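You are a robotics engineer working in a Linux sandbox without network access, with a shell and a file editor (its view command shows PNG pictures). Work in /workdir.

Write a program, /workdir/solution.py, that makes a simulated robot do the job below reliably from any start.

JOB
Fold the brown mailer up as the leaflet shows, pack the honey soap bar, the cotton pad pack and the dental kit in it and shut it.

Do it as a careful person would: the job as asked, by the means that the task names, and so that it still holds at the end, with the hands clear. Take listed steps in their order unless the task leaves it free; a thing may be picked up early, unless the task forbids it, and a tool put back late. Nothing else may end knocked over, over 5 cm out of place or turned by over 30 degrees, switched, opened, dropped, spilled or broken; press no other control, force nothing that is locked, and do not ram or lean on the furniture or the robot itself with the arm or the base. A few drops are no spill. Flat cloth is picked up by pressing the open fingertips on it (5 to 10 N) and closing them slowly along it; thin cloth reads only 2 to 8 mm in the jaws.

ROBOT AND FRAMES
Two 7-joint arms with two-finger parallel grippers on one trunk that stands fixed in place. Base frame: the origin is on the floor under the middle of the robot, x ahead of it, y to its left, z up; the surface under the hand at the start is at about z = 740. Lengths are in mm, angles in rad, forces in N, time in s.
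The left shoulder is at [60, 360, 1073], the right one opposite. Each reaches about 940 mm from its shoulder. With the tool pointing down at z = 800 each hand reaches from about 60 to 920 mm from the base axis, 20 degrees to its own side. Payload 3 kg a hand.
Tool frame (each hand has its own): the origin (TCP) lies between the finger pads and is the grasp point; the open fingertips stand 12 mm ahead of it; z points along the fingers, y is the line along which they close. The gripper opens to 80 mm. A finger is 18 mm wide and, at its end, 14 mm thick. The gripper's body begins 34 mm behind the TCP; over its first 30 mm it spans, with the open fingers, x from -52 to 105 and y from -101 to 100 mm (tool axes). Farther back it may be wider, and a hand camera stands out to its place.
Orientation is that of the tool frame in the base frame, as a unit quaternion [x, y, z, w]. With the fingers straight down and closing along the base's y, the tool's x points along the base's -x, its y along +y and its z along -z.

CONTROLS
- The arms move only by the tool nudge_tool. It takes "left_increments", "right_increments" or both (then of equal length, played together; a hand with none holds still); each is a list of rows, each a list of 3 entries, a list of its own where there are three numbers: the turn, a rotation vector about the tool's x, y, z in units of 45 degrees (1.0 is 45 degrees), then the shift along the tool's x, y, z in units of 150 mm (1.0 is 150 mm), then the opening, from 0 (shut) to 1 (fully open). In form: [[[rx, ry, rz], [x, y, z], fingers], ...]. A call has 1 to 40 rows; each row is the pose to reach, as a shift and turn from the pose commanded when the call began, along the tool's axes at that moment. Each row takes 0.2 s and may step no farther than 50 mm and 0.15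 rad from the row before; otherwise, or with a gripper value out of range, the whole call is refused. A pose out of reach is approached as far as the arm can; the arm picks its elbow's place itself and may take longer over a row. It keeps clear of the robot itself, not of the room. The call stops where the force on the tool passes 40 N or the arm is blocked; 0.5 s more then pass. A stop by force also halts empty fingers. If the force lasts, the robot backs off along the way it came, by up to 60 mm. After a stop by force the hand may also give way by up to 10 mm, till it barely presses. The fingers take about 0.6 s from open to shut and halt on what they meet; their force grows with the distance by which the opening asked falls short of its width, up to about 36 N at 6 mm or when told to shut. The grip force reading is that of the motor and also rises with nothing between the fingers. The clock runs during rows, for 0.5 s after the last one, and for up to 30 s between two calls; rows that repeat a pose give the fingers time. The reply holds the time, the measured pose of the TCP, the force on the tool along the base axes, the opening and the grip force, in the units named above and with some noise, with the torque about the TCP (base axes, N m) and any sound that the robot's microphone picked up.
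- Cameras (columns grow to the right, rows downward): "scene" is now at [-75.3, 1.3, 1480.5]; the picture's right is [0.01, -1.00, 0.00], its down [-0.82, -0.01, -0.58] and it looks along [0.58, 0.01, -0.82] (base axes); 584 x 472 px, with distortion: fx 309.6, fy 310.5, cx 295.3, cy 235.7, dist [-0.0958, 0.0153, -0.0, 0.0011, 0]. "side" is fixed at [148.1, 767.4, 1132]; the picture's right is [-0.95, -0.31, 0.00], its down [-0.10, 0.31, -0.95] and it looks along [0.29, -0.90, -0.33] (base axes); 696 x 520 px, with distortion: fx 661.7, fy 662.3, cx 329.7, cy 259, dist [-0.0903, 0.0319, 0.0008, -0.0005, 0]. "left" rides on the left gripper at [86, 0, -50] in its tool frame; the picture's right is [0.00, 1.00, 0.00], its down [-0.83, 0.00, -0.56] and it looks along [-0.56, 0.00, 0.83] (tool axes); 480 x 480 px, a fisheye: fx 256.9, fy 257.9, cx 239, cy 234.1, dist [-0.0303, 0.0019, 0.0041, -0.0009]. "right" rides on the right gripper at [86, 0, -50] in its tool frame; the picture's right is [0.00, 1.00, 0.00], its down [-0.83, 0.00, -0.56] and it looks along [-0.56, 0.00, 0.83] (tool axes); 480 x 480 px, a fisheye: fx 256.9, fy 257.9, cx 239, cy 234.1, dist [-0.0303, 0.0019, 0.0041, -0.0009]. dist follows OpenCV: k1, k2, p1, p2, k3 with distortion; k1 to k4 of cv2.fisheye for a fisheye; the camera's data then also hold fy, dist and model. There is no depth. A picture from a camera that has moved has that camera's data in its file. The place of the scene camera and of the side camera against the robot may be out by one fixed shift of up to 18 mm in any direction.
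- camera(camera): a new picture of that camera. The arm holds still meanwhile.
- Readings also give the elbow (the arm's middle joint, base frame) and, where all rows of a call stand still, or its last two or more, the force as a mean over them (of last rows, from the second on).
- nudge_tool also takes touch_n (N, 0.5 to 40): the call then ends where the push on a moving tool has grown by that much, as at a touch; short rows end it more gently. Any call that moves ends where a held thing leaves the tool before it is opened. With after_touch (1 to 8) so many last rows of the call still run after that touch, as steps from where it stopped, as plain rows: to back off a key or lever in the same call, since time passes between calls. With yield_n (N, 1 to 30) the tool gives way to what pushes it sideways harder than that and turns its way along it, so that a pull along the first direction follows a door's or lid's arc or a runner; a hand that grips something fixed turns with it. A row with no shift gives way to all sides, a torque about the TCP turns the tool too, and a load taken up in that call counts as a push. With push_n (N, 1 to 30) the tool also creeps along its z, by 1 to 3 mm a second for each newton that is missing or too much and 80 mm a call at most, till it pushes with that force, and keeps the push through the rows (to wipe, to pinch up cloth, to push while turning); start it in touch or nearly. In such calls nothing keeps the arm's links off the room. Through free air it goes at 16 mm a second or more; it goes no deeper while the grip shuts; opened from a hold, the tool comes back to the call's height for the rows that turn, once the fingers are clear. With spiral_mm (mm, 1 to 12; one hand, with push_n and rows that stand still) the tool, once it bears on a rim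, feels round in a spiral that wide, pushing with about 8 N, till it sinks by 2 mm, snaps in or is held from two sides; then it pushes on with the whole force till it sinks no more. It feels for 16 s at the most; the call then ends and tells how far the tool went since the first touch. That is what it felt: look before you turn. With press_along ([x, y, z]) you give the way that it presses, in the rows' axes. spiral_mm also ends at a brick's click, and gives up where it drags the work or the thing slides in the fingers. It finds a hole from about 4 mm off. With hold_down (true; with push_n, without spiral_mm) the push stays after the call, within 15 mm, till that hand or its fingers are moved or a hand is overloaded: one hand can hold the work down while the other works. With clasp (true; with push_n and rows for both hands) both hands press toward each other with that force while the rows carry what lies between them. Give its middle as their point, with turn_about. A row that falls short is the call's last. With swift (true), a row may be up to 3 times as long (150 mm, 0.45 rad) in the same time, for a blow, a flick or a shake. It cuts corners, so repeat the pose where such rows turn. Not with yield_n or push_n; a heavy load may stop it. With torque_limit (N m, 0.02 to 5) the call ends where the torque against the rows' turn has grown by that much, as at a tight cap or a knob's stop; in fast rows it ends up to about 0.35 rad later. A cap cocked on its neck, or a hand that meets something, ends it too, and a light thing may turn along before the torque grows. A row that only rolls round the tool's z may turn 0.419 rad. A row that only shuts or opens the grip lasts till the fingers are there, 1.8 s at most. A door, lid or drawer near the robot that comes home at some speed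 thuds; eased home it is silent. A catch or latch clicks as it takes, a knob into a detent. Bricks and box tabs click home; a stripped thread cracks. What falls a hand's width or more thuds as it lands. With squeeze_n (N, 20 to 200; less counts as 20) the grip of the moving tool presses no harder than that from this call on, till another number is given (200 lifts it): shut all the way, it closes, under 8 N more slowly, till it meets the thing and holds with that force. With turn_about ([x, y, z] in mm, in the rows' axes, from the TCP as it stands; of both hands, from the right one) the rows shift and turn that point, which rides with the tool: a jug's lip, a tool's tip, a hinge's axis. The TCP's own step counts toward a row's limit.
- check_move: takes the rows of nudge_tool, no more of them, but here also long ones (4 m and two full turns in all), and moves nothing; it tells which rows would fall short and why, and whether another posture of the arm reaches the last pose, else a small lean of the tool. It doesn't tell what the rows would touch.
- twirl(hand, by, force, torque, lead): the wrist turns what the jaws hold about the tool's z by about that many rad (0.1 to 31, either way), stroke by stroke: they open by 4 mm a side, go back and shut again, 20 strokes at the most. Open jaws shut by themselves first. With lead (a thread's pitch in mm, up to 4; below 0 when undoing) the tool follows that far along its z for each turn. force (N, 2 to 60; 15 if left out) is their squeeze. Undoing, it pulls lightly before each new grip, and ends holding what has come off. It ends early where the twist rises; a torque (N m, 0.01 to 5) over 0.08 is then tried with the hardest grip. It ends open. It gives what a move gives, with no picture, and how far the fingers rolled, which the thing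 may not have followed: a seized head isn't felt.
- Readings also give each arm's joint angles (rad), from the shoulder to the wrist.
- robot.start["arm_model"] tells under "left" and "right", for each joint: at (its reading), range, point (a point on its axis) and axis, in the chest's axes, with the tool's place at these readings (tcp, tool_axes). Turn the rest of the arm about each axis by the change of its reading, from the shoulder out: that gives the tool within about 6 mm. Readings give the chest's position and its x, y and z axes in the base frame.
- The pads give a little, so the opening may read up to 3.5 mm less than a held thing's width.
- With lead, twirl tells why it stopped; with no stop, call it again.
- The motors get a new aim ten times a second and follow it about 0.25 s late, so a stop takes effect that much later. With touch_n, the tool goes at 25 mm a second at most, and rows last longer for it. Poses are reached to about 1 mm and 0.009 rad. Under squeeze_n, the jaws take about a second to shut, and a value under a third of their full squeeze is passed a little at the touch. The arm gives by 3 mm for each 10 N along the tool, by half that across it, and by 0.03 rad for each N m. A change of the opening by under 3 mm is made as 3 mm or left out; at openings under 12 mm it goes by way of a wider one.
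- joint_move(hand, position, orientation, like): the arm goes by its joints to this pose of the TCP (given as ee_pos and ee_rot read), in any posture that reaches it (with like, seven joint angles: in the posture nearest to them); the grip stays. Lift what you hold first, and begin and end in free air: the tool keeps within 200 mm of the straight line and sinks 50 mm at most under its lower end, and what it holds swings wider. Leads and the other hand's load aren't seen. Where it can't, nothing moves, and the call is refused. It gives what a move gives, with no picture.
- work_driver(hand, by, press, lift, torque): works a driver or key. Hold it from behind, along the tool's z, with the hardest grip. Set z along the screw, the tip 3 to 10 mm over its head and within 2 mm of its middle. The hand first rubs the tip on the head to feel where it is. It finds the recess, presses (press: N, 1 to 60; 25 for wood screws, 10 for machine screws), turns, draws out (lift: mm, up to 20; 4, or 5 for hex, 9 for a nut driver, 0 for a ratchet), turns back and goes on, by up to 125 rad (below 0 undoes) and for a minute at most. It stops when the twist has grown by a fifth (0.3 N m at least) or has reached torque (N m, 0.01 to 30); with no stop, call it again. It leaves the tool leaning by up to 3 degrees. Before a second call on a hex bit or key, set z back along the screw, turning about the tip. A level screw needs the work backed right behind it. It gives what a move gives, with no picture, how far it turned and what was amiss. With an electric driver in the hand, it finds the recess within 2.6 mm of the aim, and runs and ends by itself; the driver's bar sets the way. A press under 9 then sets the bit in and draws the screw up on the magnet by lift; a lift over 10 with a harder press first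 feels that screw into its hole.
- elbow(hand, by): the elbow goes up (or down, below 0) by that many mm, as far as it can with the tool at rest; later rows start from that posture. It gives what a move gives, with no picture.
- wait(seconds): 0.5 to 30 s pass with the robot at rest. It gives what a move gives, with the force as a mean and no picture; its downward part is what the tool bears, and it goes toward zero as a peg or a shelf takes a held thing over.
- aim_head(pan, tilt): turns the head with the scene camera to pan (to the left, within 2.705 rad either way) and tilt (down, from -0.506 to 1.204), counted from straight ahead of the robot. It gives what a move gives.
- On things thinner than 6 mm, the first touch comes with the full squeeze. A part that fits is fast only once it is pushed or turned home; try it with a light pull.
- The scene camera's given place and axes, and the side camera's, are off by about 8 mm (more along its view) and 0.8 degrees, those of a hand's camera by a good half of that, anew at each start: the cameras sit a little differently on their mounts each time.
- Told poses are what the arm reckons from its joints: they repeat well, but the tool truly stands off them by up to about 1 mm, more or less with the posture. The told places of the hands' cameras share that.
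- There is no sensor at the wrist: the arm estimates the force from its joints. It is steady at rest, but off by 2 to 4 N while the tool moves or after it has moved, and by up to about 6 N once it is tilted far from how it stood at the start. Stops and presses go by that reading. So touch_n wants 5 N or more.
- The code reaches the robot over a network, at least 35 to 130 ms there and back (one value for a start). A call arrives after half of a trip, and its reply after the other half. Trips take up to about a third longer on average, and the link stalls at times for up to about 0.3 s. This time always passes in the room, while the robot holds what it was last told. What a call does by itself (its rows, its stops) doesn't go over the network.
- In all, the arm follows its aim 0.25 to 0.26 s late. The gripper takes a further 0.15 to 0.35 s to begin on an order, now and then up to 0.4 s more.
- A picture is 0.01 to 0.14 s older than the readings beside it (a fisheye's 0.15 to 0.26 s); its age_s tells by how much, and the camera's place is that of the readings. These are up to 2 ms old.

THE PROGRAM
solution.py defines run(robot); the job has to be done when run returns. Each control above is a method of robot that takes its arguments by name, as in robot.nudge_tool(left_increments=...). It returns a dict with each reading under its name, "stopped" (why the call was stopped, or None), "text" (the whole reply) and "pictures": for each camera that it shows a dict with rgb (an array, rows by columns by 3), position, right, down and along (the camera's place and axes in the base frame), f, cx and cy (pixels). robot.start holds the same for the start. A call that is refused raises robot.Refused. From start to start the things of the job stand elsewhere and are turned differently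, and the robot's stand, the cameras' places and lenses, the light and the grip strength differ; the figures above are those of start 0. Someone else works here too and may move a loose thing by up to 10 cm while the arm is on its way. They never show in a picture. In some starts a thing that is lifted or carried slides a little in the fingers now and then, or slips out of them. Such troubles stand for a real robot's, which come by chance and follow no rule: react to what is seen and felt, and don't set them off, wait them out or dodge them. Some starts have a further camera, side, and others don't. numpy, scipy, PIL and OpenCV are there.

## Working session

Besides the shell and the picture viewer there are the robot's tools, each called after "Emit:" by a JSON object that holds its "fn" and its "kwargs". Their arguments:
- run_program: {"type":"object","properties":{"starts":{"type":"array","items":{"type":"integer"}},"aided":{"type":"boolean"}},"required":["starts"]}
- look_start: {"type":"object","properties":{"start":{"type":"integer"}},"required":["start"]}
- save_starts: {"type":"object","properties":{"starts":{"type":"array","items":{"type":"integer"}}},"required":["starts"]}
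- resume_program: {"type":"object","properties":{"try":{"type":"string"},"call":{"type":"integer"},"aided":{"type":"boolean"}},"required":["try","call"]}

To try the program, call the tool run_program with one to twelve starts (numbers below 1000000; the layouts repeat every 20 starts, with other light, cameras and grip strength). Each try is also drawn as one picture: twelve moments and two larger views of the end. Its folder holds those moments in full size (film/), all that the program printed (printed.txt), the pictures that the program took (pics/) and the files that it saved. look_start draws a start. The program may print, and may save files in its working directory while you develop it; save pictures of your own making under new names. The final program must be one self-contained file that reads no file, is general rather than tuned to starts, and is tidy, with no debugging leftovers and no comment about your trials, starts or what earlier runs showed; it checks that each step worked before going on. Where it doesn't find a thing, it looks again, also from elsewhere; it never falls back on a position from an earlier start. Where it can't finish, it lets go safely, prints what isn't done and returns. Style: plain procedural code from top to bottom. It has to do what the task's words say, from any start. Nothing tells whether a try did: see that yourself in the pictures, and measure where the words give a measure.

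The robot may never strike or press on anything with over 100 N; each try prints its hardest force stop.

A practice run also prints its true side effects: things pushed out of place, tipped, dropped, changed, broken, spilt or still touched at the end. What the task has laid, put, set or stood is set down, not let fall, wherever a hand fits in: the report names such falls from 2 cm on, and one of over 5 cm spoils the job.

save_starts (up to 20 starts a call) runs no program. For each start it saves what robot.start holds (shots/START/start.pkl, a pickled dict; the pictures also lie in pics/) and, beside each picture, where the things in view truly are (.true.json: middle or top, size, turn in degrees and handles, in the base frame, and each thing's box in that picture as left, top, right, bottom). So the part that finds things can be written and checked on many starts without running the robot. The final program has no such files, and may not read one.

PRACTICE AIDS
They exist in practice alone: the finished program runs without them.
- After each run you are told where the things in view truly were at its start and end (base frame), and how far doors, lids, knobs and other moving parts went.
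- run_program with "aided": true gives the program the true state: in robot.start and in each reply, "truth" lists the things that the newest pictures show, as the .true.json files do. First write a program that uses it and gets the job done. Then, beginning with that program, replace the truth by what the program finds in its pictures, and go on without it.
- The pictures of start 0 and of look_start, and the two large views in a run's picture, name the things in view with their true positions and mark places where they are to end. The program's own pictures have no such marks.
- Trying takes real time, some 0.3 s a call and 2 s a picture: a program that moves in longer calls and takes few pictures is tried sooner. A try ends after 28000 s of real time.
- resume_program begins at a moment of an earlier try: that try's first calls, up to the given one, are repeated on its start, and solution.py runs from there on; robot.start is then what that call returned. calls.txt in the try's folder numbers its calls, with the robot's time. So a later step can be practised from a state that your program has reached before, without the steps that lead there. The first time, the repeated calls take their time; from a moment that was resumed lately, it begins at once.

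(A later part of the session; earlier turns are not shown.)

Emit:
{"fn": "run_program", "kwargs": {"starts": [60,61,62,64,65,66,69,70,71,73,75,76], "aided": true}}

```text
start 60: the program ran to its end; ended at 873 s after 329 calls; force stops 0; side effects: none; picture: runs/078_start60/film.png
truly, at the start (base frame, mm): brown mailer middle [403.0, -194.0, 741.0], turned -76.0 degrees; honey soap bar middle [543.0, 147.0, 753.0], turned 45.0 degrees; brown mailer inside top [407.0, -193.0, 743.0], turned -76.0 degrees; cotton pad pack middle [496.0, 215.0, 752.0], turned 38.0 degrees; dental kit middle [453.0, 276.0, 752.0], turned 32.0 degrees; brown mailer right lid wing middle [604.0, -258.0, 741.0], turned to 0.0 degrees (shut 90.0, open 0.0); mailer leaflet middle [835.0, -216.0, 873.0], turned -96.0 degrees; brown mailer right back ear middle [519.0, -289.0, 741.0], turned to 0.0 degrees (shut 90.0, open 0.0); brown mailer lid middle [576.0, -150.0, 741.0], turned to -0.0 degrees (shut 90.0, open 0.0); brown mailer tuck flap middle [658.0, -129.0, 741.0], turned to -0.0 degrees (shut 90.0, open 0.0); welcome goods tray middle [500.0, 209.0, 744.0], turned 35.0 degrees; brown mailer back wall middle [491.0, -172.0, 741.0], turned to -0.0 degrees (shut 90.0, open 0.0); brown mailer right outer wall middle [436.0, -321.0, 741.0], turned to -0.0 degrees (shut 90.0, open 0.0); brown mailer right wall top middle [445.0, -356.0, 741.0], turned to 0.0 degrees (shut 90.0, open 0.0); brown mailer right inner wall middle [453.0, -390.0, 741.0], turned to 0.0 degrees (shut 90.0, open 0.0); brown mailer left lid wing middle [549.0, -42.0, 741.0], turned to 0.0 degrees (shut 90.0, open 0.0)
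truly, at the end (base frame, mm): brown mailer middle [415.0, -147.0, 741.0], turned -86.0 degrees; honey soap bar middle [444.0, -106.0, 752.0], turned 96.0 degrees; brown mailer inside top [419.0, -146.0, 743.0], turned -86.0 degrees; cotton pad pack middle [447.0, -186.0, 751.0], turned 93.0 degrees; dental kit middle [407.0, -144.0, 751.0], turned 93.0 degrees; brown mailer left wall top middle [409.0, -52.0, 807.0], turned to 89.1 degrees (shut 90.0, open 0.0); brown mailer right wall top middle [421.0, -242.0, 807.0], turned to 89.5 degrees (shut 90.0, open 0.0); brown mailer left outer wall middle [408.0, -48.0, 774.0], turned to 89.6 degrees (shut 90.0, open 0.0); brown mailer right front ear middle [389.0, -244.0, 773.0], turned to 89.5 degrees (shut 90.0, open 0.0); brown mailer right outer wall middle [422.0, -245.0, 774.0], turned to 89.6 degrees (shut 90.0, open 0.0); brown mailer left lid wing middle [410.0, -61.0, 780.0], turned to 93.2 degrees (shut 90.0, open 0.0); brown mailer right lid wing middle [422.0, -233.0, 780.0], turned to 92.1 degrees (shut 90.0, open 0.0); brown mailer left front ear middle [376.0, -54.0, 773.0], turned to 89.5 degrees (shut 90.0, open 0.0); brown mailer left inner wall middle [409.0, -55.0, 775.0], turned to 90.2 degrees (shut 90.0, open 0.0); brown mailer right inner wall middle [421.0, -238.0, 775.0], turned to 89.9 degrees (shut 90.0, open 0.0); brown mailer left back ear middle [440.0, -50.0, 772.0], turned to 89.5 degrees (shut 90.0, open 0.0)
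truly, parts that move: brown mailer right lid wing turns from 90 (shut) to 0 (open) degrees: 0 at the start, -0.9 to 155.5 on the way, 92.1 at the end; brown mailer right back ear turns from 90 (shut) to 0 (open) degrees: 0 at the start, 0 to 159.3 on the way, 89.5 at the end; brown mailer lid turns from 90 (shut) to 0 (open) degrees: -0 at the start, -73.2 to 91.4 on the way, 91.4 at the end; brown mailer tuck flap turns from 90 (shut) to 0 (open) degrees: -0 at the start, -0.9 to 123.2 on the way, 88.2 at the end; brown mailer back wall turns from 90 (shut) to 0 (open) degrees: -0 at the start, -0 to 137.8 on the way, 91 at the end; brown mailer right outer wall turns from 90 (shut) to 0 (open) degrees: -0 at the start, -0.1 to 90.2 on the way, 89.6 at the end; brown mailer right wall top turns from 90 (shut) to 0 (open) degrees: 0 at the start, 0 to 97.9 on the way, 89.5 at the end; brown mailer right inner wall turns from 90 (shut) to 0 (open) degrees: 0 at the start, 0 to 106.1 on the way, 89.9 at the end

start 61: the program ran to its end; ended at 1056 s after 392 calls; force stops 1, the hardest at 40 N; side effects: none; picture: runs/078_start61/film.png
truly, at the start (base frame, mm): brown mailer middle [409.0, -166.0, 741.0], turned -62.0 degrees; honey soap bar middle [533.0, 259.0, 753.0], turned 152.0 degrees; brown mailer inside top [412.0, -164.0, 743.0], turned -62.0 degrees; cotton pad pack middle [482.0, 193.0, 752.0], turned 145.0 degrees; dental kit middle [436.0, 135.0, 752.0], turned 139.0 degrees; mailer leaflet middle [851.0, -134.0, 873.0], turned -70.0 degrees; thread tape reel middle [812.0, 407.0, 762.0], turned -90.0 degrees; welcome goods tray middle [487.0, 200.0, 744.0], turned 142.0 degrees; brown mailer right lid wing middle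 [618.0, -181.0, 741.0], turned to 0.0 degrees (shut 90.0, open 0.0); thread tape reel middle [810.0, 410.0, 747.0], turned -90.0 degrees; brown mailer right back ear middle [543.0, -231.0, 741.0], turned to 0.0 degrees (shut 90.0, open 0.0); brown mailer lid middle [567.0, -83.0, 741.0], turned to -0.0 degrees (shut 90.0, open 0.0); brown mailer tuck flap middle [642.0, -43.0, 741.0], turned to -0.0 degrees (shut 90.0, open 0.0); brown mailer back wall middle [488.0, -124.0, 741.0], turned to -0.0 degrees (shut 90.0, open 0.0); brown mailer right outer wall middle [469.0, -282.0, 741.0], turned to -0.0 degrees (shut 90.0, open 0.0); brown mailer right wall top middle [486.0, -313.0, 741.0], turned to 0.0 degrees (shut 90.0, open 0.0)
truly, at the end (base frame, mm): brown mailer middle [428.0, -118.0, 741.0], turned -86.0 degrees; honey soap bar middle [455.0, -76.0, 752.0], turned -87.0 degrees; brown mailer inside top [432.0, -118.0, 743.0], turned -86.0 degrees; cotton pad pack middle [461.0, -156.0, 751.0], turned -86.0 degrees; dental kit middle [420.0, -117.0, 751.0], turned -86.0 degrees; brown mailer left wall top middle [422.0, -23.0, 807.0], turned to 83.8 degrees (shut 90.0, open 0.0); brown mailer right wall top middle [435.0, -213.0, 807.0], turned to 82.8 degrees (shut 90.0, open 0.0); brown mailer left outer wall middle [422.0, -20.0, 774.0], turned to 89.6 degrees (shut 90.0, open 0.0); brown mailer left lid wing middle [424.0, -33.0, 780.0], turned to 93.1 degrees (shut 90.0, open 0.0); brown mailer right front ear middle [403.0, -215.0, 773.0], turned to 89.5 degrees (shut 90.0, open 0.0); brown mailer right outer wall middle [435.0, -216.0, 774.0], turned to 89.6 degrees (shut 90.0, open 0.0); brown mailer left inner wall middle [422.0, -27.0, 775.0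], turned to 95.5 degrees (shut 90.0, open 0.0); brown mailer left front ear middle [390.0, -26.0, 773.0], turned to 89.5 degrees (shut 90.0, open 0.0); brown mailer right lid wing middle [435.0, -204.0, 780.0], turned to 91.2 degrees (shut 90.0, open 0.0); brown mailer right inner wall middle [435.0, -209.0, 775.0], turned to 96.6 degrees (shut 90.0, open 0.0); brown mailer left back ear middle [453.0, -21.0, 772.0], turned to 89.5 degrees (shut 90.0, open 0.0)
truly, parts that move: brown mailer right lid wing turns from 90 (shut) to 0 (open) degrees: 0 at the start, -0.8 to 153.8 on the way, 91.2 at the end; brown mailer right back ear turns from 90 (shut) to 0 (open) degrees: 0 at the start, 0 to 160.5 on the way, 89.5 at the end; brown mailer lid turns from 90 (shut) to 0 (open) degrees: -0 at the start, -72.9 to 91.3 on the way, 91.3 at the end; brown mailer tuck flap turns from 90 (shut) to 0 (open) degrees: -0 at the start, -0 to 122 on the way, 88.3 at the end; brown mailer back wall turns from 90 (shut) to 0 (open) degrees: -0 at the start, -0 to 138.1 on the way, 91.1 at the end; brown mailer right outer wall turns from 90 (shut) to 0 (open) degrees: -0 at the start, -0 to 90.1 on the way, 89.6 at the end; brown mailer right wall top turns from 90 (shut) to 0 (open) degrees: 0 at the start, 0 to 98 on the way, 82.8 at the end; brown mailer right inner wall turns from 90 (shut) to 0 (open) degrees: 0 at the start, 0 to 111.8 on the way, 96.6 at the end

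start 62: the program ran to its end; ended at 948 s after 369 calls; force stops 0; side effects: none; picture: runs/078_start62/film.png
truly, at the start (base frame, mm): brown mailer middle [403.0, -297.0, 741.0], turned -85.0 degrees; honey soap bar middle [514.0, 88.0, 753.0], turned 104.0 degrees; brown mailer inside top [407.0, -296.0, 743.0], turned -85.0 degrees; cotton pad pack middle [431.0, 82.0, 752.0], turned 98.0 degrees; dental kit middle [357.0, 77.0, 752.0], turned 92.0 degrees; welcome goods tray middle [439.0, 83.0, 744.0], turned 94.0 degrees; brown mailer right back ear middle [502.0, -408.0, 741.0], turned to 0.0 degrees (shut 90.0, open 0.0); brown mailer back wall middle [492.0, -288.0, 741.0], turned to -0.0 degrees (shut 90.0, open 0.0); brown mailer right lid wing middle [591.0, -390.0, 741.0], turned to 0.0 degrees (shut 90.0, open 0.0); brown mailer lid middle [580.0, -280.0, 741.0], turned to -0.0 degrees (shut 90.0, open 0.0); brown mailer right outer wall middle [415.0, -427.0, 741.0], turned to -0.0 degrees (shut 90.0, open 0.0); brown mailer left inner wall middle [384.0, -95.0, 741.0], turned to 0.0 degrees (shut 90.0, open 0.0); brown mailer right wall top middle [418.0, -463.0, 741.0], turned to 0.0 degrees (shut 90.0, open 0.0); brown mailer tuck flap middle [665.0, -272.0, 741.0], turned to -0.0 degrees (shut 90.0, open 0.0); brown mailer left wall top middle [387.0, -130.0, 741.0], turned to 0.0 degrees (shut 90.0, open 0.0); brown mailer right inner wall middle [422.0, -498.0, 741.0], turned to 0.0 degrees (shut 90.0, open 0.0)
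truly, at the end (base frame, mm): brown mailer middle [478.0, -125.0, 741.0], turned -88.0 degrees; honey soap bar middle [506.0, -70.0, 752.0], turned 90.0 degrees; brown mailer inside top [482.0, -124.0, 743.0], turned -88.0 degrees; cotton pad pack middle [510.0, -175.0, 751.0], turned 94.0 degrees; dental kit middle [464.0, -118.0, 751.0], turned 90.0 degrees; brown mailer left lid wing middle [471.0, -38.0, 824.0], turned to 91.4 degrees (shut 90.0, open 0.0); brown mailer right lid wing middle [479.0, -211.0, 824.0], turned to 91.7 degrees (shut 90.0, open 0.0); brown mailer left wall top middle [474.0, -30.0, 807.0], turned to 87.9 degrees (shut 90.0, open 0.0); brown mailer right wall top middle [482.0, -220.0, 807.0], turned to 88.2 degrees (shut 90.0, open 0.0); welcome goods tray middle [439.0, 83.0, 744.0], turned 94.0 degrees; brown mailer tuck flap middle [422.0, -127.0, 863.0], turned to 67.8 degrees (shut 90.0, open 0.0); brown mailer left outer wall middle [473.0, -26.0, 774.0], turned to 89.6 degrees (shut 90.0, open 0.0); brown mailer left front ear middle [442.0, -31.0, 772.0], turned to 89.5 degrees (shut 90.0, open 0.0); brown mailer right front ear middle [450.0, -221.0, 772.0], turned to 89.5 degrees (shut 90.0, open 0.0); brown mailer right outer wall middle [482.0, -223.0, 774.0], turned to 89.6 degrees (shut 90.0, open 0.0); brown mailer left inner wall middle [474.0, -33.0, 775.0], turned to 91.4 degrees (shut 90.0, open 0.0)
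truly, parts that move: brown mailer right back ear turns from 90 (shut) to 0 (open) degrees: 0 at the start, 0 to 159.5 on the way, 89.5 at the end; brown mailer back wall turns from 90 (shut) to 0 (open) degrees: -0 at the start, -0 to 137.4 on the way, 90.9 at the end; brown mailer right lid wing turns from 90 (shut) to 0 (open) degrees: 0 at the start, -0.4 to 154.9 on the way, 91.7 at the end; brown mailer lid turns from 90 (shut) to 0 (open) degrees: -0 at the start, -73.6 to 85.2 on the way, 49.5 at the end; brown mailer right outer wall turns from 90 (shut) to 0 (open) degrees: -0 at the start, -0.1 to 90.4 on the way, 89.6 at the end; brown mailer left inner wall turns from 90 (shut) to 0 (open) degrees: 0 at the start, 0 to 103.5 on the way, 91.4 at the end; brown mailer right wall top turns from 90 (shut) to 0 (open) degrees: 0 at the start, 0 to 98 on the way, 88.2 at the end; brown mailer tuck flap turns from 90 (shut) to 0 (open) degrees: -0 at the start, -2 to 114.6 on the way, 67.8 at the end

start 64: the program ran to its end; ended at 1047 s after 398 calls; force stops 0; side effects: none; picture: runs/078_start64/film.png
truly, at the start (base frame, mm): brown mailer middle [509.0, -272.0, 741.0], turned -71.0 degrees; honey soap bar middle [676.0, 137.0, 753.0], turned 124.0 degrees; brown mailer inside top [512.0, -271.0, 743.0], turned -71.0 degrees; cotton pad pack middle [600.0, 104.0, 752.0], turned 117.0 degrees; dental kit middle [532.0, 75.0, 752.0], turned 111.0 degrees; brown mailer right outer wall middle [552.0, -396.0, 741.0], turned to -0.0 degrees (shut 90.0, open 0.0); brown mailer right front ear middle [465.0, -415.0, 741.0], turned to -0.0 degrees (shut 90.0, open 0.0); brown mailer right wall top middle [564.0, -429.0,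 741.0], turned to 0.0 degrees (shut 90.0, open 0.0); brown mailer front wall middle [424.0, -301.0, 741.0], turned to 0.0 degrees (shut 90.0, open 0.0); brown mailer right inner wall middle [575.0, -463.0, 741.0], turned to 0.0 degrees (shut 90.0, open 0.0); brown mailer right back ear middle [632.0, -356.0, 741.0], turned to 0.0 degrees (shut 90.0, open 0.0); brown mailer back wall middle [594.0, -242.0, 741.0], turned to -0.0 degrees (shut 90.0, open 0.0); brown mailer right lid wing middle [714.0, -318.0, 741.0], turned to 0.0 degrees (shut 90.0, open 0.0); brown mailer left front ear middle [385.0, -187.0, 741.0], turned to -0.0 degrees (shut 90.0, open 0.0); brown mailer left outer wall middle [465.0, -148.0, 741.0], turned to -0.0 degrees (shut 90.0, open 0.0); welcome goods tray middle [607.0, 107.0, 744.0], turned 114.0 degrees
truly, at the end (base frame, mm): brown mailer middle [430.0, -129.0, 741.0], turned -85.0 degrees; honey soap bar middle [460.0, -91.0, 752.0], turned 95.0 degrees; brown mailer inside top [434.0, -129.0, 743.0], turned -85.0 degrees; cotton pad pack middle [464.0, -173.0, 751.0], turned 95.0 degrees; dental kit middle [420.0, -125.0, 751.0], turned 95.0 degrees; brown mailer left wall top middle [422.0, -35.0, 807.0], turned to 89.3 degrees (shut 90.0, open 0.0); brown mailer right wall top middle [439.0, -224.0, 807.0], turned to 88.3 degrees (shut 90.0, open 0.0); brown mailer right front ear middle [407.0, -227.0, 773.0], turned to 89.5 degrees (shut 90.0, open 0.0); brown mailer left outer wall middle [421.0, -31.0, 774.0], turned to 89.6 degrees (shut 90.0, open 0.0); brown mailer right outer wall middle [439.0, -228.0, 774.0], turned to 89.6 degrees (shut 90.0, open 0.0); brown mailer left lid wing middle [424.0, -43.0, 780.0],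 turned to 90.9 degrees (shut 90.0, open 0.0); brown mailer right lid wing middle [439.0, -214.0, 780.0], turned to 94.0 degrees (shut 90.0, open 0.0); brown mailer left inner wall middle [422.0, -38.0, 775.0], turned to 90.0 degrees (shut 90.0, open 0.0); brown mailer right inner wall middle [438.0, -220.0, 775.0], turned to 91.1 degrees (shut 90.0, open 0.0); brown mailer left front ear middle [390.0, -38.0, 773.0], turned to 89.5 degrees (shut 90.0, open 0.0); brown mailer left back ear middle [453.0, -32.0, 772.0], turned to 89.5 degrees (shut 90.0, open 0.0)
truly, parts that move: brown mailer right outer wall turns from 90 (shut) to 0 (open) degrees: -0 at the start, -0 to 90.4 on the way, 89.6 at the end; brown mailer right front ear turns from 90 (shut) to 0 (open) degrees: -0 at the start, -0 to 159.8 on the way, 89.5 at the end; brown mailer right wall top turns from 90 (shut) to 0 (open) degrees: 0 at the start, 0 to 93.5 on the way, 88.3 at the end; brown mailer front wall turns from 90 (shut) to 0 (open) degrees: 0 at the start, -37.2 to 119.4 on the way, 89.3 at the end; brown mailer right inner wall turns from 90 (shut) to 0 (open) degrees: 0 at the start, 0 to 110.4 on the way, 91.1 at the end; brown mailer right back ear turns from 90 (shut) to 0 (open) degrees: 0 at the start, 0 to 161.3 on the way, 89.5 at the end; brown mailer back wall turns from 90 (shut) to 0 (open) degrees: -0 at the start, -0 to 137.9 on the way, 91.1 at the end; brown mailer right lid wing turns from 90 (shut) to 0 (open) degrees: 0 at the start, -0.7 to 158.8 on the way, 94 at the end

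start 65: the program ran to its end; ended at 870 s after 333 calls; force stops 0; side effects: none; picture: runs/078_start65/film.png
truly, at the start (base frame, mm): brown mailer middle [519.0, -173.0, 741.0], turned -116.0 degrees; honey soap bar middle [422.0, 258.0, 753.0], turned -107.0 degrees; brown mailer inside top [522.0, -175.0, 743.0], turned -116.0 degrees; cotton pad pack middle [496.0, 220.0, 752.0], turned -113.0 degrees; dental kit middle [562.0, 187.0, 752.0], turned -119.0 degrees; brown mailer back wall middle [600.0, -213.0, 741.0], turned to -0.0 degrees (shut 90.0, open 0.0); brown mailer left back ear middle [652.0, -105.0, 741.0], turned to 0.0 degrees (shut 90.0, open 0.0); welcome goods tray middle [489.0, 224.0, 744.0], turned -117.0 degrees; brown mailer left outer wall middle [577.0, -56.0, 741.0], turned to -0.0 degrees (shut 90.0, open 0.0); brown mailer lid middle [679.0, -253.0, 741.0], turned to -0.0 degrees (shut 90.0, open 0.0); brown mailer front wall middle [439.0, -133.0, 741.0], turned to 0.0 degrees (shut 90.0, open 0.0); brown mailer right back ear middle [544.0, -320.0, 741.0], turned to 0.0 degrees (shut 90.0, open 0.0); brown mailer right outer wall middle [460.0, -290.0, 741.0], turned to -0.0 degrees (shut 90.0, open 0.0); brown mailer left wall top middle [593.0, -24.0, 741.0], turned to 0.0 degrees (shut 90.0, open 0.0); brown mailer left lid wing middle [728.0, -153.0, 741.0], turned to 0.0 degrees (shut 90.0, open 0.0); brown mailer left front ear middle [493.0, -26.0, 741.0], turned to -0.0 degrees (shut 90.0, open 0.0)
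truly, at the end (base frame, mm): brown mailer middle [433.0, -128.0, 741.0], turned -85.0 degrees; honey soap bar middle [461.0, -86.0, 752.0], turned -84.0 degrees; brown mailer inside top [437.0, -127.0, 743.0], turned -85.0 degrees; cotton pad pack middle [467.0, -166.0, 751.0], turned -85.0 degrees; dental kit middle [424.0, -125.0, 751.0], turned -85.0 degrees; brown mailer left wall top middle [425.0, -33.0, 807.0], turned to 87.1 degrees (shut 90.0, open 0.0); brown mailer right wall top middle [442.0, -223.0, 807.0], turned to 88.6 degrees (shut 90.0, open 0.0); brown mailer left outer wall middle [424.0, -30.0, 774.0], turned to 89.6 degrees (shut 90.0, open 0.0); brown mailer right front ear middle [409.0, -225.0, 773.0], turned to 89.5 degrees (shut 90.0, open 0.0); brown mailer left lid wing middle [427.0, -42.0, 780.0], turned to 92.6 degrees (shut 90.0, open 0.0); brown mailer right outer wall middle [442.0, -226.0, 774.0], turned to 89.6 degrees (shut 90.0, open 0.0); brown mailer left inner wall middle [425.0, -37.0, 775.0], turned to 92.3 degrees (shut 90.0, open 0.0); brown mailer right lid wing middle [442.0, -214.0, 780.0], turned to 91.6 degrees (shut 90.0, open 0.0); brown mailer left front ear middle [393.0, -36.0, 773.0], turned to 89.5 degrees (shut 90.0, open 0.0); brown mailer right inner wall middle [441.0, -219.0, 775.0], turned to 90.7 degrees (shut 90.0, open 0.0); brown mailer left back ear middle [456.0, -30.0, 772.0], turned to 89.5 degrees (shut 90.0, open 0.0)
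truly, parts that move: brown mailer back wall turns from 90 (shut) to 0 (open) degrees: -0 at the start, -0 to 138 on the way, 91.1 at the end; brown mailer left back ear turns from 90 (shut) to 0 (open) degrees: 0 at the start, -0.5 to 160 on the way, 89.5 at the end; brown mailer left outer wall turns from 90 (shut) to 0 (open) degrees: -0 at the start, -2.6 to 90.3 on the way, 89.6 at the end; brown mailer lid turns from 90 (shut) to 0 (open) degrees: -0 at the start, -73.2 to 91.3 on the way, 91.3 at the end; brown mailer front wall turns from 90 (shut) to 0 (open) degrees: 0 at the start, -38.1 to 121.4 on the way, 89.3 at the end; brown mailer right back ear turns from 90 (shut) to 0 (open) degrees: 0 at the start, 0 to 160.5 on the way, 89.5 at the end; brown mailer right outer wall turns from 90 (shut) to 0 (open) degrees: -0 at the start, -0 to 90.1 on the way, 89.6 at the end; brown mailer left wall top turns from 90 (shut) to 0 (open) degrees: 0 at the start, 0 to 98.2 on the way, 87.1 at the end

start 66: the program ran to its end; ended at 1022 s after 379 calls; force stops 0; side effects: none; picture: runs/078_start66/film.png
truly, at the start (base frame, mm): brown mailer middle [553.0, -140.0, 741.0], turned -65.0 degrees; honey soap bar middle [607.0, 151.0, 753.0], turned 36.0 degrees; brown mailer inside top [556.0, -138.0, 743.0], turned -65.0 degrees; cotton pad pack middle [570.0, 225.0, 752.0], turned 29.0 degrees; dental kit middle [538.0, 292.0, 752.0], turned 24.0 degrees; brown mailer right back ear middle [684.0, -211.0, 741.0], turned to 0.0 degrees (shut 90.0, open 0.0); brown mailer right outer wall middle [608.0, -258.0, 741.0], turned to -0.0 degrees (shut 90.0, open 0.0); brown mailer back wall middle [634.0, -101.0, 741.0], turned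 to -0.0 degrees (shut 90.0, open 0.0); brown mailer right wall top middle [624.0, -291.0, 741.0], turned to 0.0 degrees (shut 90.0, open 0.0); brown mailer right lid wing middle [762.0, -164.0, 741.0], turned to 0.0 degrees (shut 90.0, open 0.0); brown mailer right inner wall middle [639.0, -323.0, 741.0], turned to 0.0 degrees (shut 90.0, open 0.0); brown mailer lid middle [714.0, -64.0, 741.0], turned to -0.0 degrees (shut 90.0, open 0.0); brown mailer right front ear middle [524.0, -286.0, 741.0], turned to -0.0 degrees (shut 90.0, open 0.0); brown mailer front wall middle [471.0, -178.0, 741.0], turned to 0.0 degrees (shut 90.0, open 0.0); brown mailer left back ear middle [582.0, 7.0, 741.0], turned to 0.0 degrees (shut 90.0, open 0.0); brown mailer left outer wall middle [497.0, -21.0, 741.0], turned to -0.0 degrees (shut 90.0, open 0.0)
truly, at the end (base frame, mm): brown mailer middle [422.0, -130.0, 741.0], turned -85.0 degrees; honey soap bar middle [448.0, -90.0, 752.0], turned 97.0 degrees; brown mailer inside top [426.0, -130.0, 743.0], turned -85.0 degrees; cotton pad pack middle [457.0, -169.0, 751.0], turned 94.0 degrees; dental kit middle [410.0, -125.0, 751.0], turned 97.0 degrees; brown mailer left wall top middle [414.0, -35.0, 807.0], turned to 88.9 degrees (shut 90.0, open 0.0); brown mailer right wall top middle [430.0, -225.0, 807.0], turned to 88.1 degrees (shut 90.0, open 0.0); brown mailer left outer wall middle [414.0, -32.0, 774.0], turned to 89.6 degrees (shut 90.0, open 0.0); brown mailer right front ear middle [398.0, -227.0, 773.0], turned to 89.5 degrees (shut 90.0, open 0.0); brown mailer left lid wing middle [416.0, -44.0, 780.0], turned to 92.6 degrees (shut 90.0, open 0.0); brown mailer right outer wall middle [430.0, -228.0,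 774.0], turned to 89.6 degrees (shut 90.0, open 0.0); brown mailer left inner wall middle [414.0, -39.0, 775.0], turned to 90.4 degrees (shut 90.0, open 0.0); brown mailer left front ear middle [382.0, -38.0, 773.0], turned to 89.5 degrees (shut 90.0, open 0.0); brown mailer right lid wing middle [430.0, -216.0, 780.0], turned to 92.2 degrees (shut 90.0, open 0.0); brown mailer right inner wall middle [429.0, -221.0, 775.0], turned to 91.2 degrees (shut 90.0, open 0.0); brown mailer left back ear middle [445.0, -32.0, 772.0], turned to 89.5 degrees (shut 90.0, open 0.0)
truly, parts that move: brown mailer right back ear turns from 90 (shut) to 0 (open) degrees: 0 at the start, 0 to 160 on the way, 89.5 at the end; brown mailer right outer wall turns from 90 (shut) to 0 (open) degrees: -0 at the start, -0.1 to 90.4 on the way, 89.6 at the end; brown mailer back wall turns from 90 (shut) to 0 (open) degrees: -0 at the start, -0 to 137.8 on the way, 91 at the end; brown mailer right wall top turns from 90 (shut) to 0 (open) degrees: 0 at the start, 0 to 97.8 on the way, 88.1 at the end; brown mailer right lid wing turns from 90 (shut) to 0 (open) degrees: 0 at the start, -1 to 155.4 on the way, 92.2 at the end; brown mailer right inner wall turns from 90 (shut) to 0 (open) degrees: 0 at the start, 0 to 110.3 on the way, 91.2 at the end; brown mailer lid turns from 90 (shut) to 0 (open) degrees: -0 at the start, -71.7 to 91.3 on the way, 91.3 at the end; brown mailer right front ear turns from 90 (shut) to 0 (open) degrees: -0 at the start, -0 to 161.7 on the way, 89.5 at the end

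start 69: the program ran to its end; ended at 909 s after 338 calls; force stops 0; side effects: none; picture: runs/078_start69/film.png
truly, at the start (base frame, mm): brown mailer middle [530.0, -153.0, 741.0], turned -162.0 degrees; honey soap bar middle [510.0, 265.0, 753.0], turned 152.0 degrees; brown mailer inside top [531.0, -157.0, 743.0], turned -162.0 degrees; cotton pad pack middle [459.0, 200.0, 752.0], turned 146.0 degrees; dental kit middle [414.0, 141.0, 752.0], turned 140.0 degrees; brown mailer back wall middle [558.0, -239.0, 741.0], turned to -0.0 degrees (shut 90.0, open 0.0); brown mailer right back ear middle [443.0, -275.0, 741.0], turned to 0.0 degrees (shut 90.0, open 0.0); brown mailer lid middle [585.0, -322.0, 741.0], turned to -0.0 degrees (shut 90.0, open 0.0); brown mailer right outer wall middle [405.0, -194.0, 741.0], turned to -0.0 degrees (shut 90.0, open 0.0); brown mailer right lid wing middle [480.0, -357.0, 741.0], turned to 0.0 degrees (shut 90.0, open 0.0); brown mailer right wall top middle [371.0, -205.0, 741.0], turned to 0.0 degrees (shut 90.0, open 0.0); brown mailer left back ear middle [672.0, -200.0, 741.0], turned to 0.0 degrees (shut 90.0, open 0.0); brown mailer front wall middle [502.0, -68.0, 741.0], turned to 0.0 degrees (shut 90.0, open 0.0); brown mailer left lid wing middle [691.0, -288.0, 741.0], turned to 0.0 degrees (shut 90.0, open 0.0); brown mailer right inner wall middle [338.0, -216.0, 741.0], turned to 0.0 degrees (shut 90.0, open 0.0); brown mailer left outer wall middle [654.0, -112.0, 741.0], turned to -0.0 degrees (shut 90.0, open 0.0)
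truly, at the end (base frame, mm): brown mailer middle [488.0, -135.0, 741.0], turned -86.0 degrees; honey soap bar middle [514.0, 299.0, 753.0], turned 148.0 degrees; brown mailer inside top [492.0, -134.0, 743.0], turned -86.0 degrees; cotton pad pack middle [458.0, 237.0, 752.0], turned 141.0 degrees; dental kit middle [410.0, 181.0, 752.0], turned 136.0 degrees; brown mailer left lid wing middle [567.0, -18.0, 859.0], turned to -0.7 degrees (shut 90.0, open 0.0); brown mailer tuck flap middle [594.0, -128.0, 941.0], turned to 0.0 degrees (shut 90.0, open 0.0); brown mailer left front ear middle [436.0, -44.0, 780.0], turned to 93.2 degrees (shut 90.0, open 0.0); brown mailer left back ear middle [521.0, -38.0, 778.0], turned to 92.3 degrees (shut 90.0, open 0.0); brown mailer lid middle [573.0, -129.0, 859.0], turned to -0.8 degrees (shut 90.0, open 0.0); brown mailer right wall top middle [497.0, -272.0, 796.0], turned to 40.0 degrees (shut 90.0, open 0.0); brown mailer right lid wing middle [581.0, -240.0, 859.0], turned to -1.2 degrees (shut 90.0, open 0.0); brown mailer left inner wall middle [474.0, 67.0, 742.0], turned to 0.0 degrees (shut 90.0, open 0.0); brown mailer left wall top middle [477.0, 32.0, 742.0], turned to -0.0 degrees (shut 90.0, open 0.0); brown mailer right inner wall middle [495.0, -243.0, 811.0], turned to 66.3 degrees (shut 90.0, open 0.0); brown mailer left outer wall middle [479.0, -4.0, 742.0], turned to 0.0 degrees (shut 90.0, open 0.0)
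truly, parts that move: brown mailer back wall turns from 90 (shut) to 0 (open) degrees: -0 at the start, -0 to 137.9 on the way, 76.8 at the end; brown mailer right back ear turns from 90 (shut) to 0 (open) degrees: 0 at the start, 0 to 160.2 on the way, 93.6 at the end; brown mailer lid turns from 90 (shut) to 0 (open) degrees: -0 at the start, -1.1 to 3.2 on the way, -0.8 at the end; brown mailer right outer wall turns from 90 (shut) to 0 (open) degrees: -0 at the start, -0 to 91.1 on the way, 52.2 at the end; brown mailer right lid wing turns from 90 (shut) to 0 (open) degrees: 0 at the start, -1.4 to 0.6 on the way, -1.2 at the end; brown mailer right wall top turns from 90 (shut) to 0 (open) degrees: 0 at the start, 0 to 71.1 on the way, 40 at the end; brown mailer left back ear turns from 90 (shut) to 0 (open) degrees: 0 at the start, -0.5 to 158.3 on the way, 92.3 at the end; brown mailer front wall turns from 90 (shut) to 0 (open) degrees: 0 at the start, -37.5 to 120.4 on the way, 70.1 at the end

start 70: the program ran to its end; ended at 894 s after 324 calls; force stops 0; side effects: none; picture: runs/078_start70/film.png
truly, at the start (base frame, mm): brown mailer middle [471.0, -48.0, 741.0], turned -88.0 degrees; honey soap bar middle [558.0, 297.0, 753.0], turned 99.0 degrees; brown mailer inside top [475.0, -48.0, 743.0], turned -88.0 degrees; cotton pad pack middle [475.0, 299.0, 752.0], turned 92.0 degrees; dental kit middle [401.0, 301.0, 752.0], turned 86.0 degrees; brown mailer back wall middle [561.0, -45.0, 741.0], turned to -0.0 degrees (shut 90.0, open 0.0); welcome goods tray middle [483.0, 299.0, 744.0], turned 89.0 degrees; brown mailer left back ear middle [556.0, 75.0, 741.0], turned to 0.0 degrees (shut 90.0, open 0.0); brown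 mailer lid middle [650.0, -43.0, 741.0], turned to -0.0 degrees (shut 90.0, open 0.0); brown mailer left outer wall middle [468.0, 83.0, 741.0], turned to -0.0 degrees (shut 90.0, open 0.0); brown mailer right back ear middle [563.0, -166.0, 741.0], turned to 0.0 degrees (shut 90.0, open 0.0); brown mailer left lid wing middle [647.0, 68.0, 741.0], turned to 0.0 degrees (shut 90.0, open 0.0); brown mailer front wall middle [381.0, -50.0, 741.0], turned to 0.0 degrees (shut 90.0, open 0.0); brown mailer right outer wall middle [475.0, -179.0, 741.0], turned to -0.0 degrees (shut 90.0, open 0.0); brown mailer left wall top middle [467.0, 119.0, 741.0], turned to 0.0 degrees (shut 90.0, open 0.0); brown mailer right lid wing middle [653.0, -154.0, 741.0], turned to 0.0 degrees (shut 90.0, open 0.0)
truly, at the end (base frame, mm): brown mailer middle [433.0, -122.0, 741.0], turned -87.0 degrees; honey soap bar middle [461.0, -85.0, 752.0], turned 93.0 degrees; brown mailer inside top [437.0, -122.0, 743.0], turned -87.0 degrees; cotton pad pack middle [465.0, -165.0, 751.0], turned 92.0 degrees; dental kit middle [425.0, -123.0, 751.0], turned 92.0 degrees; brown mailer left wall top middle [428.0, -27.0, 807.0], turned to 89.1 degrees (shut 90.0, open 0.0); brown mailer right wall top middle [439.0, -217.0, 807.0], turned to 84.6 degrees (shut 90.0, open 0.0); brown mailer left outer wall middle [428.0, -24.0, 774.0], turned to 89.6 degrees (shut 90.0, open 0.0); brown mailer left lid wing middle [430.0, -37.0, 780.0], turned to 93.6 degrees (shut 90.0, open 0.0); brown mailer left front ear middle [396.0, -29.0, 773.0], turned to 89.5 degrees (shut 90.0, open 0.0); brown mailer right front ear middle [406.0, -219.0, 773.0], turned to 89.5 degrees (shut 90.0, open 0.0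); brown mailer left inner wall middle [428.0, -31.0, 775.0], turned to 90.3 degrees (shut 90.0, open 0.0); brown mailer right outer wall middle [439.0, -220.0, 774.0], turned to 89.6 degrees (shut 90.0, open 0.0); brown mailer right lid wing middle [439.0, -208.0, 780.0], turned to 90.7 degrees (shut 90.0, open 0.0); brown mailer right inner wall middle [438.0, -213.0, 775.0], turned to 94.7 degrees (shut 90.0, open 0.0); brown mailer left back ear middle [460.0, -25.0, 772.0], turned to 89.5 degrees (shut 90.0, open 0.0)
truly, parts that move: brown mailer back wall turns from 90 (shut) to 0 (open) degrees: -0 at the start, -0 to 137.5 on the way, 91.1 at the end; brown mailer left back ear turns from 90 (shut) to 0 (open) degrees: 0 at the start, -0.3 to 159.9 on the way, 89.5 at the end; brown mailer lid turns from 90 (shut) to 0 (open) degrees: -0 at the start, -74.2 to 91.3 on the way, 91.3 at the end; brown mailer left outer wall turns from 90 (shut) to 0 (open) degrees: -0 at the start, -2.3 to 90.3 on the way, 89.6 at the end; brown mailer right back ear turns from 90 (shut) to 0 (open) degrees: 0 at the start, 0 to 159 on the way, 89.5 at the end; brown mailer left lid wing turns from 90 (shut) to 0 (open) degrees: 0 at the start, -1.1 to 158.4 on the way, 93.6 at the end; brown mailer front wall turns from 90 (shut) to 0 (open) degrees: 0 at the start, -36.2 to 118 on the way, 89.3 at the end; brown mailer right outer wall turns from 90 (shut) to 0 (open) degrees: -0 at the start, -0 to 90.4 on the way, 89.6 at the end

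start 71: the program ran to its end; ended at 869 s after 331 calls; force stops 0; side effects: none; picture: runs/078_start71/film.png
truly, at the start (base frame, mm): brown mailer middle [511.0, -179.0, 741.0], turned -110.0 degrees; honey soap bar middle [659.0, 153.0, 753.0], turned 97.0 degrees; brown mailer inside top [515.0, -180.0, 743.0], turned -110.0 degrees; cotton pad pack middle [576.0, 157.0, 752.0], turned 90.0 degrees; dental kit middle [502.0, 161.0, 752.0], turned 84.0 degrees; welcome goods tray middle [584.0, 157.0, 744.0], turned 87.0 degrees; brown mailer right back ear middle [553.0, -323.0, 741.0], turned to 0.0 degrees (shut 90.0, open 0.0); brown mailer back wall middle [596.0, -210.0, 741.0], turned to -0.0 degrees (shut 90.0, open 0.0); brown mailer right lid wing middle [640.0, -345.0, 741.0], turned to 0.0 degrees (shut 90.0, open 0.0); brown mailer lid middle [679.0, -241.0, 741.0], turned to -0.0 degrees (shut 90.0, open 0.0); brown mailer right outer wall middle [466.0, -302.0, 741.0], turned to -0.0 degrees (shut 90.0, open 0.0); brown mailer right wall top middle [453.0, -336.0, 741.0], turned to 0.0 degrees (shut 90.0, open 0.0); brown mailer left inner wall middle [581.0, 11.0, 741.0], turned to 0.0 degrees (shut 90.0, open 0.0); brown mailer right inner wall middle [441.0, -369.0, 741.0], turned to 0.0 degrees (shut 90.0, open 0.0); brown mailer tuck flap middle [758.0, -270.0, 741.0], turned to -0.0 degrees (shut 90.0, open 0.0); brown mailer left back ear middle [636.0, -97.0, 741.0], turned to 0.0 degrees (shut 90.0, open 0.0)
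truly, at the end (base frame, mm): brown mailer middle [428.0, -116.0, 741.0], turned -85.0 degrees; honey soap bar middle [458.0, -77.0, 752.0], turned 94.0 degrees; brown mailer inside top [432.0, -116.0, 743.0], turned -85.0 degrees; cotton pad pack middle [462.0, -158.0, 751.0], turned 93.0 degrees; dental kit middle [420.0, -116.0, 751.0], turned 95.0 degrees; brown mailer left wall top middle [420.0, -21.0, 807.0], turned to 88.8 degrees (shut 90.0, open 0.0); brown mailer right wall top middle [435.0, -211.0, 807.0], turned to 88.5 degrees (shut 90.0, open 0.0); brown mailer left outer wall middle [420.0, -18.0, 774.0], turned to 89.6 degrees (shut 90.0, open 0.0); brown mailer right front ear middle [403.0, -214.0, 773.0], turned to 89.5 degrees (shut 90.0, open 0.0); brown mailer left lid wing middle [422.0, -30.0, 780.0], turned to 91.5 degrees (shut 90.0, open 0.0); brown mailer right outer wall middle [436.0, -214.0, 774.0], turned to 89.6 degrees (shut 90.0, open 0.0); brown mailer left inner wall middle [420.0, -25.0, 775.0], turned to 90.6 degrees (shut 90.0, open 0.0); brown mailer left front ear middle [388.0, -24.0, 773.0], turned to 89.5 degrees (shut 90.0, open 0.0); brown mailer right lid wing middle [436.0, -202.0, 780.0], turned to 92.6 degrees (shut 90.0, open 0.0); brown mailer right inner wall middle [435.0, -207.0, 775.0], turned to 90.9 degrees (shut 90.0, open 0.0); brown mailer left back ear middle [451.0, -19.0, 772.0], turned to 89.5 degrees (shut 90.0, open 0.0)
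truly, parts that move: brown mailer right back ear turns from 90 (shut) to 0 (open) degrees: 0 at the start, 0 to 159.7 on the way, 89.5 at the end; brown mailer back wall turns from 90 (shut) to 0 (open) degrees: -0 at the start, -0 to 137.8 on the way, 91.1 at the end; brown mailer right lid wing turns from 90 (shut) to 0 (open) degrees: 0 at the start, -0.8 to 156.6 on the way, 92.6 at the end; brown mailer lid turns from 90 (shut) to 0 (open) degrees: -0 at the start, -74.1 to 91.2 on the way, 91.2 at the end; brown mailer right outer wall turns from 90 (shut) to 0 (open) degrees: -0 at the start, -0 to 90.4 on the way, 89.6 at the end; brown mailer right wall top turns from 90 (shut) to 0 (open) degrees: 0 at the start, 0 to 91.9 on the way, 88.5 at the end; brown mailer left inner wall turns from 90 (shut) to 0 (open) degrees: 0 at the start, 0 to 109.3 on the way, 90.6 at the end; brown mailer right inner wall turns from 90 (shut) to 0 (open) degrees: 0 at the start, 0 to 110.9 on the way, 90.9 at the end

start 73: the program ran to its end; ended at 843 s after 314 calls; force stops 0; side effects: none; picture: runs/078_start73/film.png
truly, at the start (base frame, mm): brown mailer middle [430.0, -127.0, 741.0], turned -110.0 degrees; honey soap bar middle [462.0, 213.0, 753.0], turned -34.0 degrees; brown mailer inside top [434.0, -128.0, 743.0], turned -110.0 degrees; cotton pad pack middle [520.0, 273.0, 752.0], turned -41.0 degrees; dental kit middle [571.0, 326.0, 752.0], turned -47.0 degrees; brown mailer lid middle [598.0, -188.0, 741.0], turned to -0.0 degrees (shut 90.0, open 0.0); brown mailer left lid wing middle [636.0, -83.0, 741.0], turned to 0.0 degrees (shut 90.0, open 0.0); brown mailer tuck flap middle [678.0, -217.0, 741.0], turned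 to -0.0 degrees (shut 90.0, open 0.0); brown mailer back wall middle [515.0, -158.0, 741.0], turned to -0.0 degrees (shut 90.0, open 0.0); mailer leaflet middle [838.0, -175.0, 873.0], turned -80.0 degrees; brown mailer left back ear middle [554.0, -44.0, 741.0], turned to 0.0 degrees (shut 90.0, open 0.0); brown mailer right lid wing middle [560.0, -292.0, 741.0], turned to 0.0 degrees (shut 90.0, open 0.0); welcome goods tray middle [514.0, 267.0, 744.0], turned -44.0 degrees; brown mailer right back ear middle [472.0, -270.0, 741.0], turned to 0.0 degrees (shut 90.0, open 0.0); brown mailer left outer wall middle [475.0, -4.0, 741.0], turned to -0.0 degrees (shut 90.0, open 0.0); brown mailer left wall top middle [487.0, 30.0, 741.0], turned to 0.0 degrees (shut 90.0, open 0.0)
truly, at the end (base frame, mm): brown mailer middle [435.0, -123.0, 741.0], turned -88.0 degrees; honey soap bar middle [467.0, -85.0, 752.0], turned 92.0 degrees; brown mailer inside top [439.0, -123.0, 743.0], turned -88.0 degrees; cotton pad pack middle [469.0, -164.0, 751.0], turned 91.0 degrees; dental kit middle [428.0, -122.0, 751.0], turned -88.0 degrees; brown mailer left wall top middle [432.0, -28.0, 807.0], turned to 84.7 degrees (shut 90.0, open 0.0); brown mailer right wall top middle [439.0, -218.0, 807.0], turned to 88.3 degrees (shut 90.0, open 0.0); brown mailer left outer wall middle [431.0, -24.0, 774.0], turned to 89.6 degrees (shut 90.0, open 0.0); brown mailer left lid wing middle [433.0, -37.0, 780.0], turned to 94.0 degrees (shut 90.0, open 0.0); brown mailer right outer wall middle [439.0, -221.0, 774.0], turned to 89.6 degrees (shut 90.0, open 0.0); brown mailer left front ear middle [399.0, -29.0, 773.0], turned to 89.5 degrees (shut 90.0, open 0.0); brown mailer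 right front ear middle [407.0, -219.0, 773.0], turned to 89.5 degrees (shut 90.0, open 0.0); brown mailer left inner wall middle [432.0, -31.0, 775.0], turned to 94.7 degrees (shut 90.0, open 0.0); brown mailer right lid wing middle [440.0, -209.0, 780.0], turned to 91.3 degrees (shut 90.0, open 0.0); brown mailer right inner wall middle [439.0, -214.0, 775.0], turned to 91.1 degrees (shut 90.0, open 0.0); brown mailer left back ear middle [463.0, -26.0, 772.0], turned to 89.5 degrees (shut 90.0, open 0.0)
truly, parts that move: brown mailer lid turns from 90 (shut) to 0 (open) degrees: -0 at the start, -73.4 to 91.3 on the way, 91.3 at the end; brown mailer left lid wing turns from 90 (shut) to 0 (open) degrees: 0 at the start, -0.8 to 158.4 on the way, 94 at the end; brown mailer tuck flap turns from 90 (shut) to 0 (open) degrees: -0 at the start, -0 to 123.2 on the way, 88.3 at the end; brown mailer back wall turns from 90 (shut) to 0 (open) degrees: -0 at the start, -0 to 137.6 on the way, 91 at the end; brown mailer left back ear turns from 90 (shut) to 0 (open) degrees: 0 at the start, -0.4 to 158.6 on the way, 89.5 at the end; brown mailer right lid wing turns from 90 (shut) to 0 (open) degrees: 0 at the start, -0.4 to 154 on the way, 91.3 at the end; brown mailer right back ear turns from 90 (shut) to 0 (open) degrees: 0 at the start, 0 to 159.6 on the way, 89.5 at the end; brown mailer left outer wall turns from 90 (shut) to 0 (open) degrees: -0 at the start, -2.3 to 90.2 on the way, 89.6 at the end

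start 75: the program ran to its end; ended at 552 s after 206 calls; force stops 0; side effects: none; picture: runs/078_start75/film.png
truly, at the start (base frame, mm): brown mailer middle [509.0, -188.0, 741.0], turned -111.0 degrees; honey soap bar middle [473.0, 116.0, 753.0], turned -64.0 degrees; brown mailer inside top [513.0, -190.0, 743.0], turned -111.0 degrees; cotton pad pack middle [553.0, 138.0, 752.0], turned -71.0 degrees; dental kit middle [624.0, 158.0, 752.0], turned -77.0 degrees; brown mailer right back ear middle [549.0, -332.0, 741.0], turned to 0.0 degrees (shut 90.0, open 0.0); brown mailer right lid wing middle [637.0, -356.0, 741.0], turned to 0.0 degrees (shut 90.0, open 0.0); welcome goods tray middle [545.0, 136.0, 744.0], turned -74.0 degrees; brown mailer right outer wall middle [463.0, -311.0, 741.0], turned to -0.0 degrees (shut 90.0, open 0.0); brown mailer back wall middle [594.0, -220.0, 741.0], turned to -0.0 degrees (shut 90.0, open 0.0); brown mailer right wall top middle [450.0, -344.0, 741.0], turned to 0.0 degrees (shut 90.0, open 0.0); brown mailer lid middle [676.0, -252.0, 741.0], turned to -0.0 degrees (shut 90.0, open 0.0); brown mailer right inner wall middle [437.0, -377.0, 741.0], turned to 0.0 degrees (shut 90.0, open 0.0); brown mailer tuck flap middle [755.0, -282.0, 741.0], turned to -0.0 degrees (shut 90.0, open 0.0); brown mailer right front ear middle [384.0, -269.0, 741.0], turned to -0.0 degrees (shut 90.0, open 0.0); brown mailer left inner wall middle [582.0, 1.0, 741.0], turned to 0.0 degrees (shut 90.0, open 0.0)
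truly, at the end (base frame, mm): brown mailer middle [501.0, -265.0, 741.0], turned -87.0 degrees; honey soap bar middle [473.0, 116.0, 753.0], turned -64.0 degrees; brown mailer inside top [505.0, -265.0, 743.0], turned -87.0 degrees; cotton pad pack middle [553.0, 138.0, 752.0], turned -71.0 degrees; dental kit middle [624.0, 158.0, 752.0], turned -77.0 degrees; brown mailer left lid wing middle [552.0, -151.0, 863.0], turned to -1.1 degrees (shut 90.0, open 0.0); brown mailer right lid wing middle [566.0, -373.0, 863.0], turned to -0.7 degrees (shut 90.0, open 0.0); brown mailer left inner wall middle [489.0, -79.0, 796.0], turned to 1.3 degrees (shut 90.0, open 0.0); brown mailer right wall top middle [506.0, -360.0, 807.0], turned to 89.2 degrees (shut 90.0, open 0.0); brown mailer left wall top middle [491.0, -108.0, 777.0], turned to 1.2 degrees (shut 90.0, open 0.0); brown mailer tuck flap middle [559.0, -262.0, 947.0], turned to -0.0 degrees (shut 90.0, open 0.0); brown mailer right front ear middle [474.0, -362.0, 773.0], turned to 89.5 degrees (shut 90.0, open 0.0); brown mailer right outer wall middle [507.0, -364.0, 774.0], turned to 89.6 degrees (shut 90.0, open 0.0); brown mailer right inner wall middle [506.0, -356.0, 775.0], turned to 90.2 degrees (shut 90.0, open 0.0); brown mailer left outer wall middle [493.0, -139.0, 758.0], turned to 31.0 degrees (shut 90.0, open 0.0); brown mailer left front ear middle [462.0, -171.0, 773.0], turned to 87.2 degrees (shut 90.0, open 0.0)
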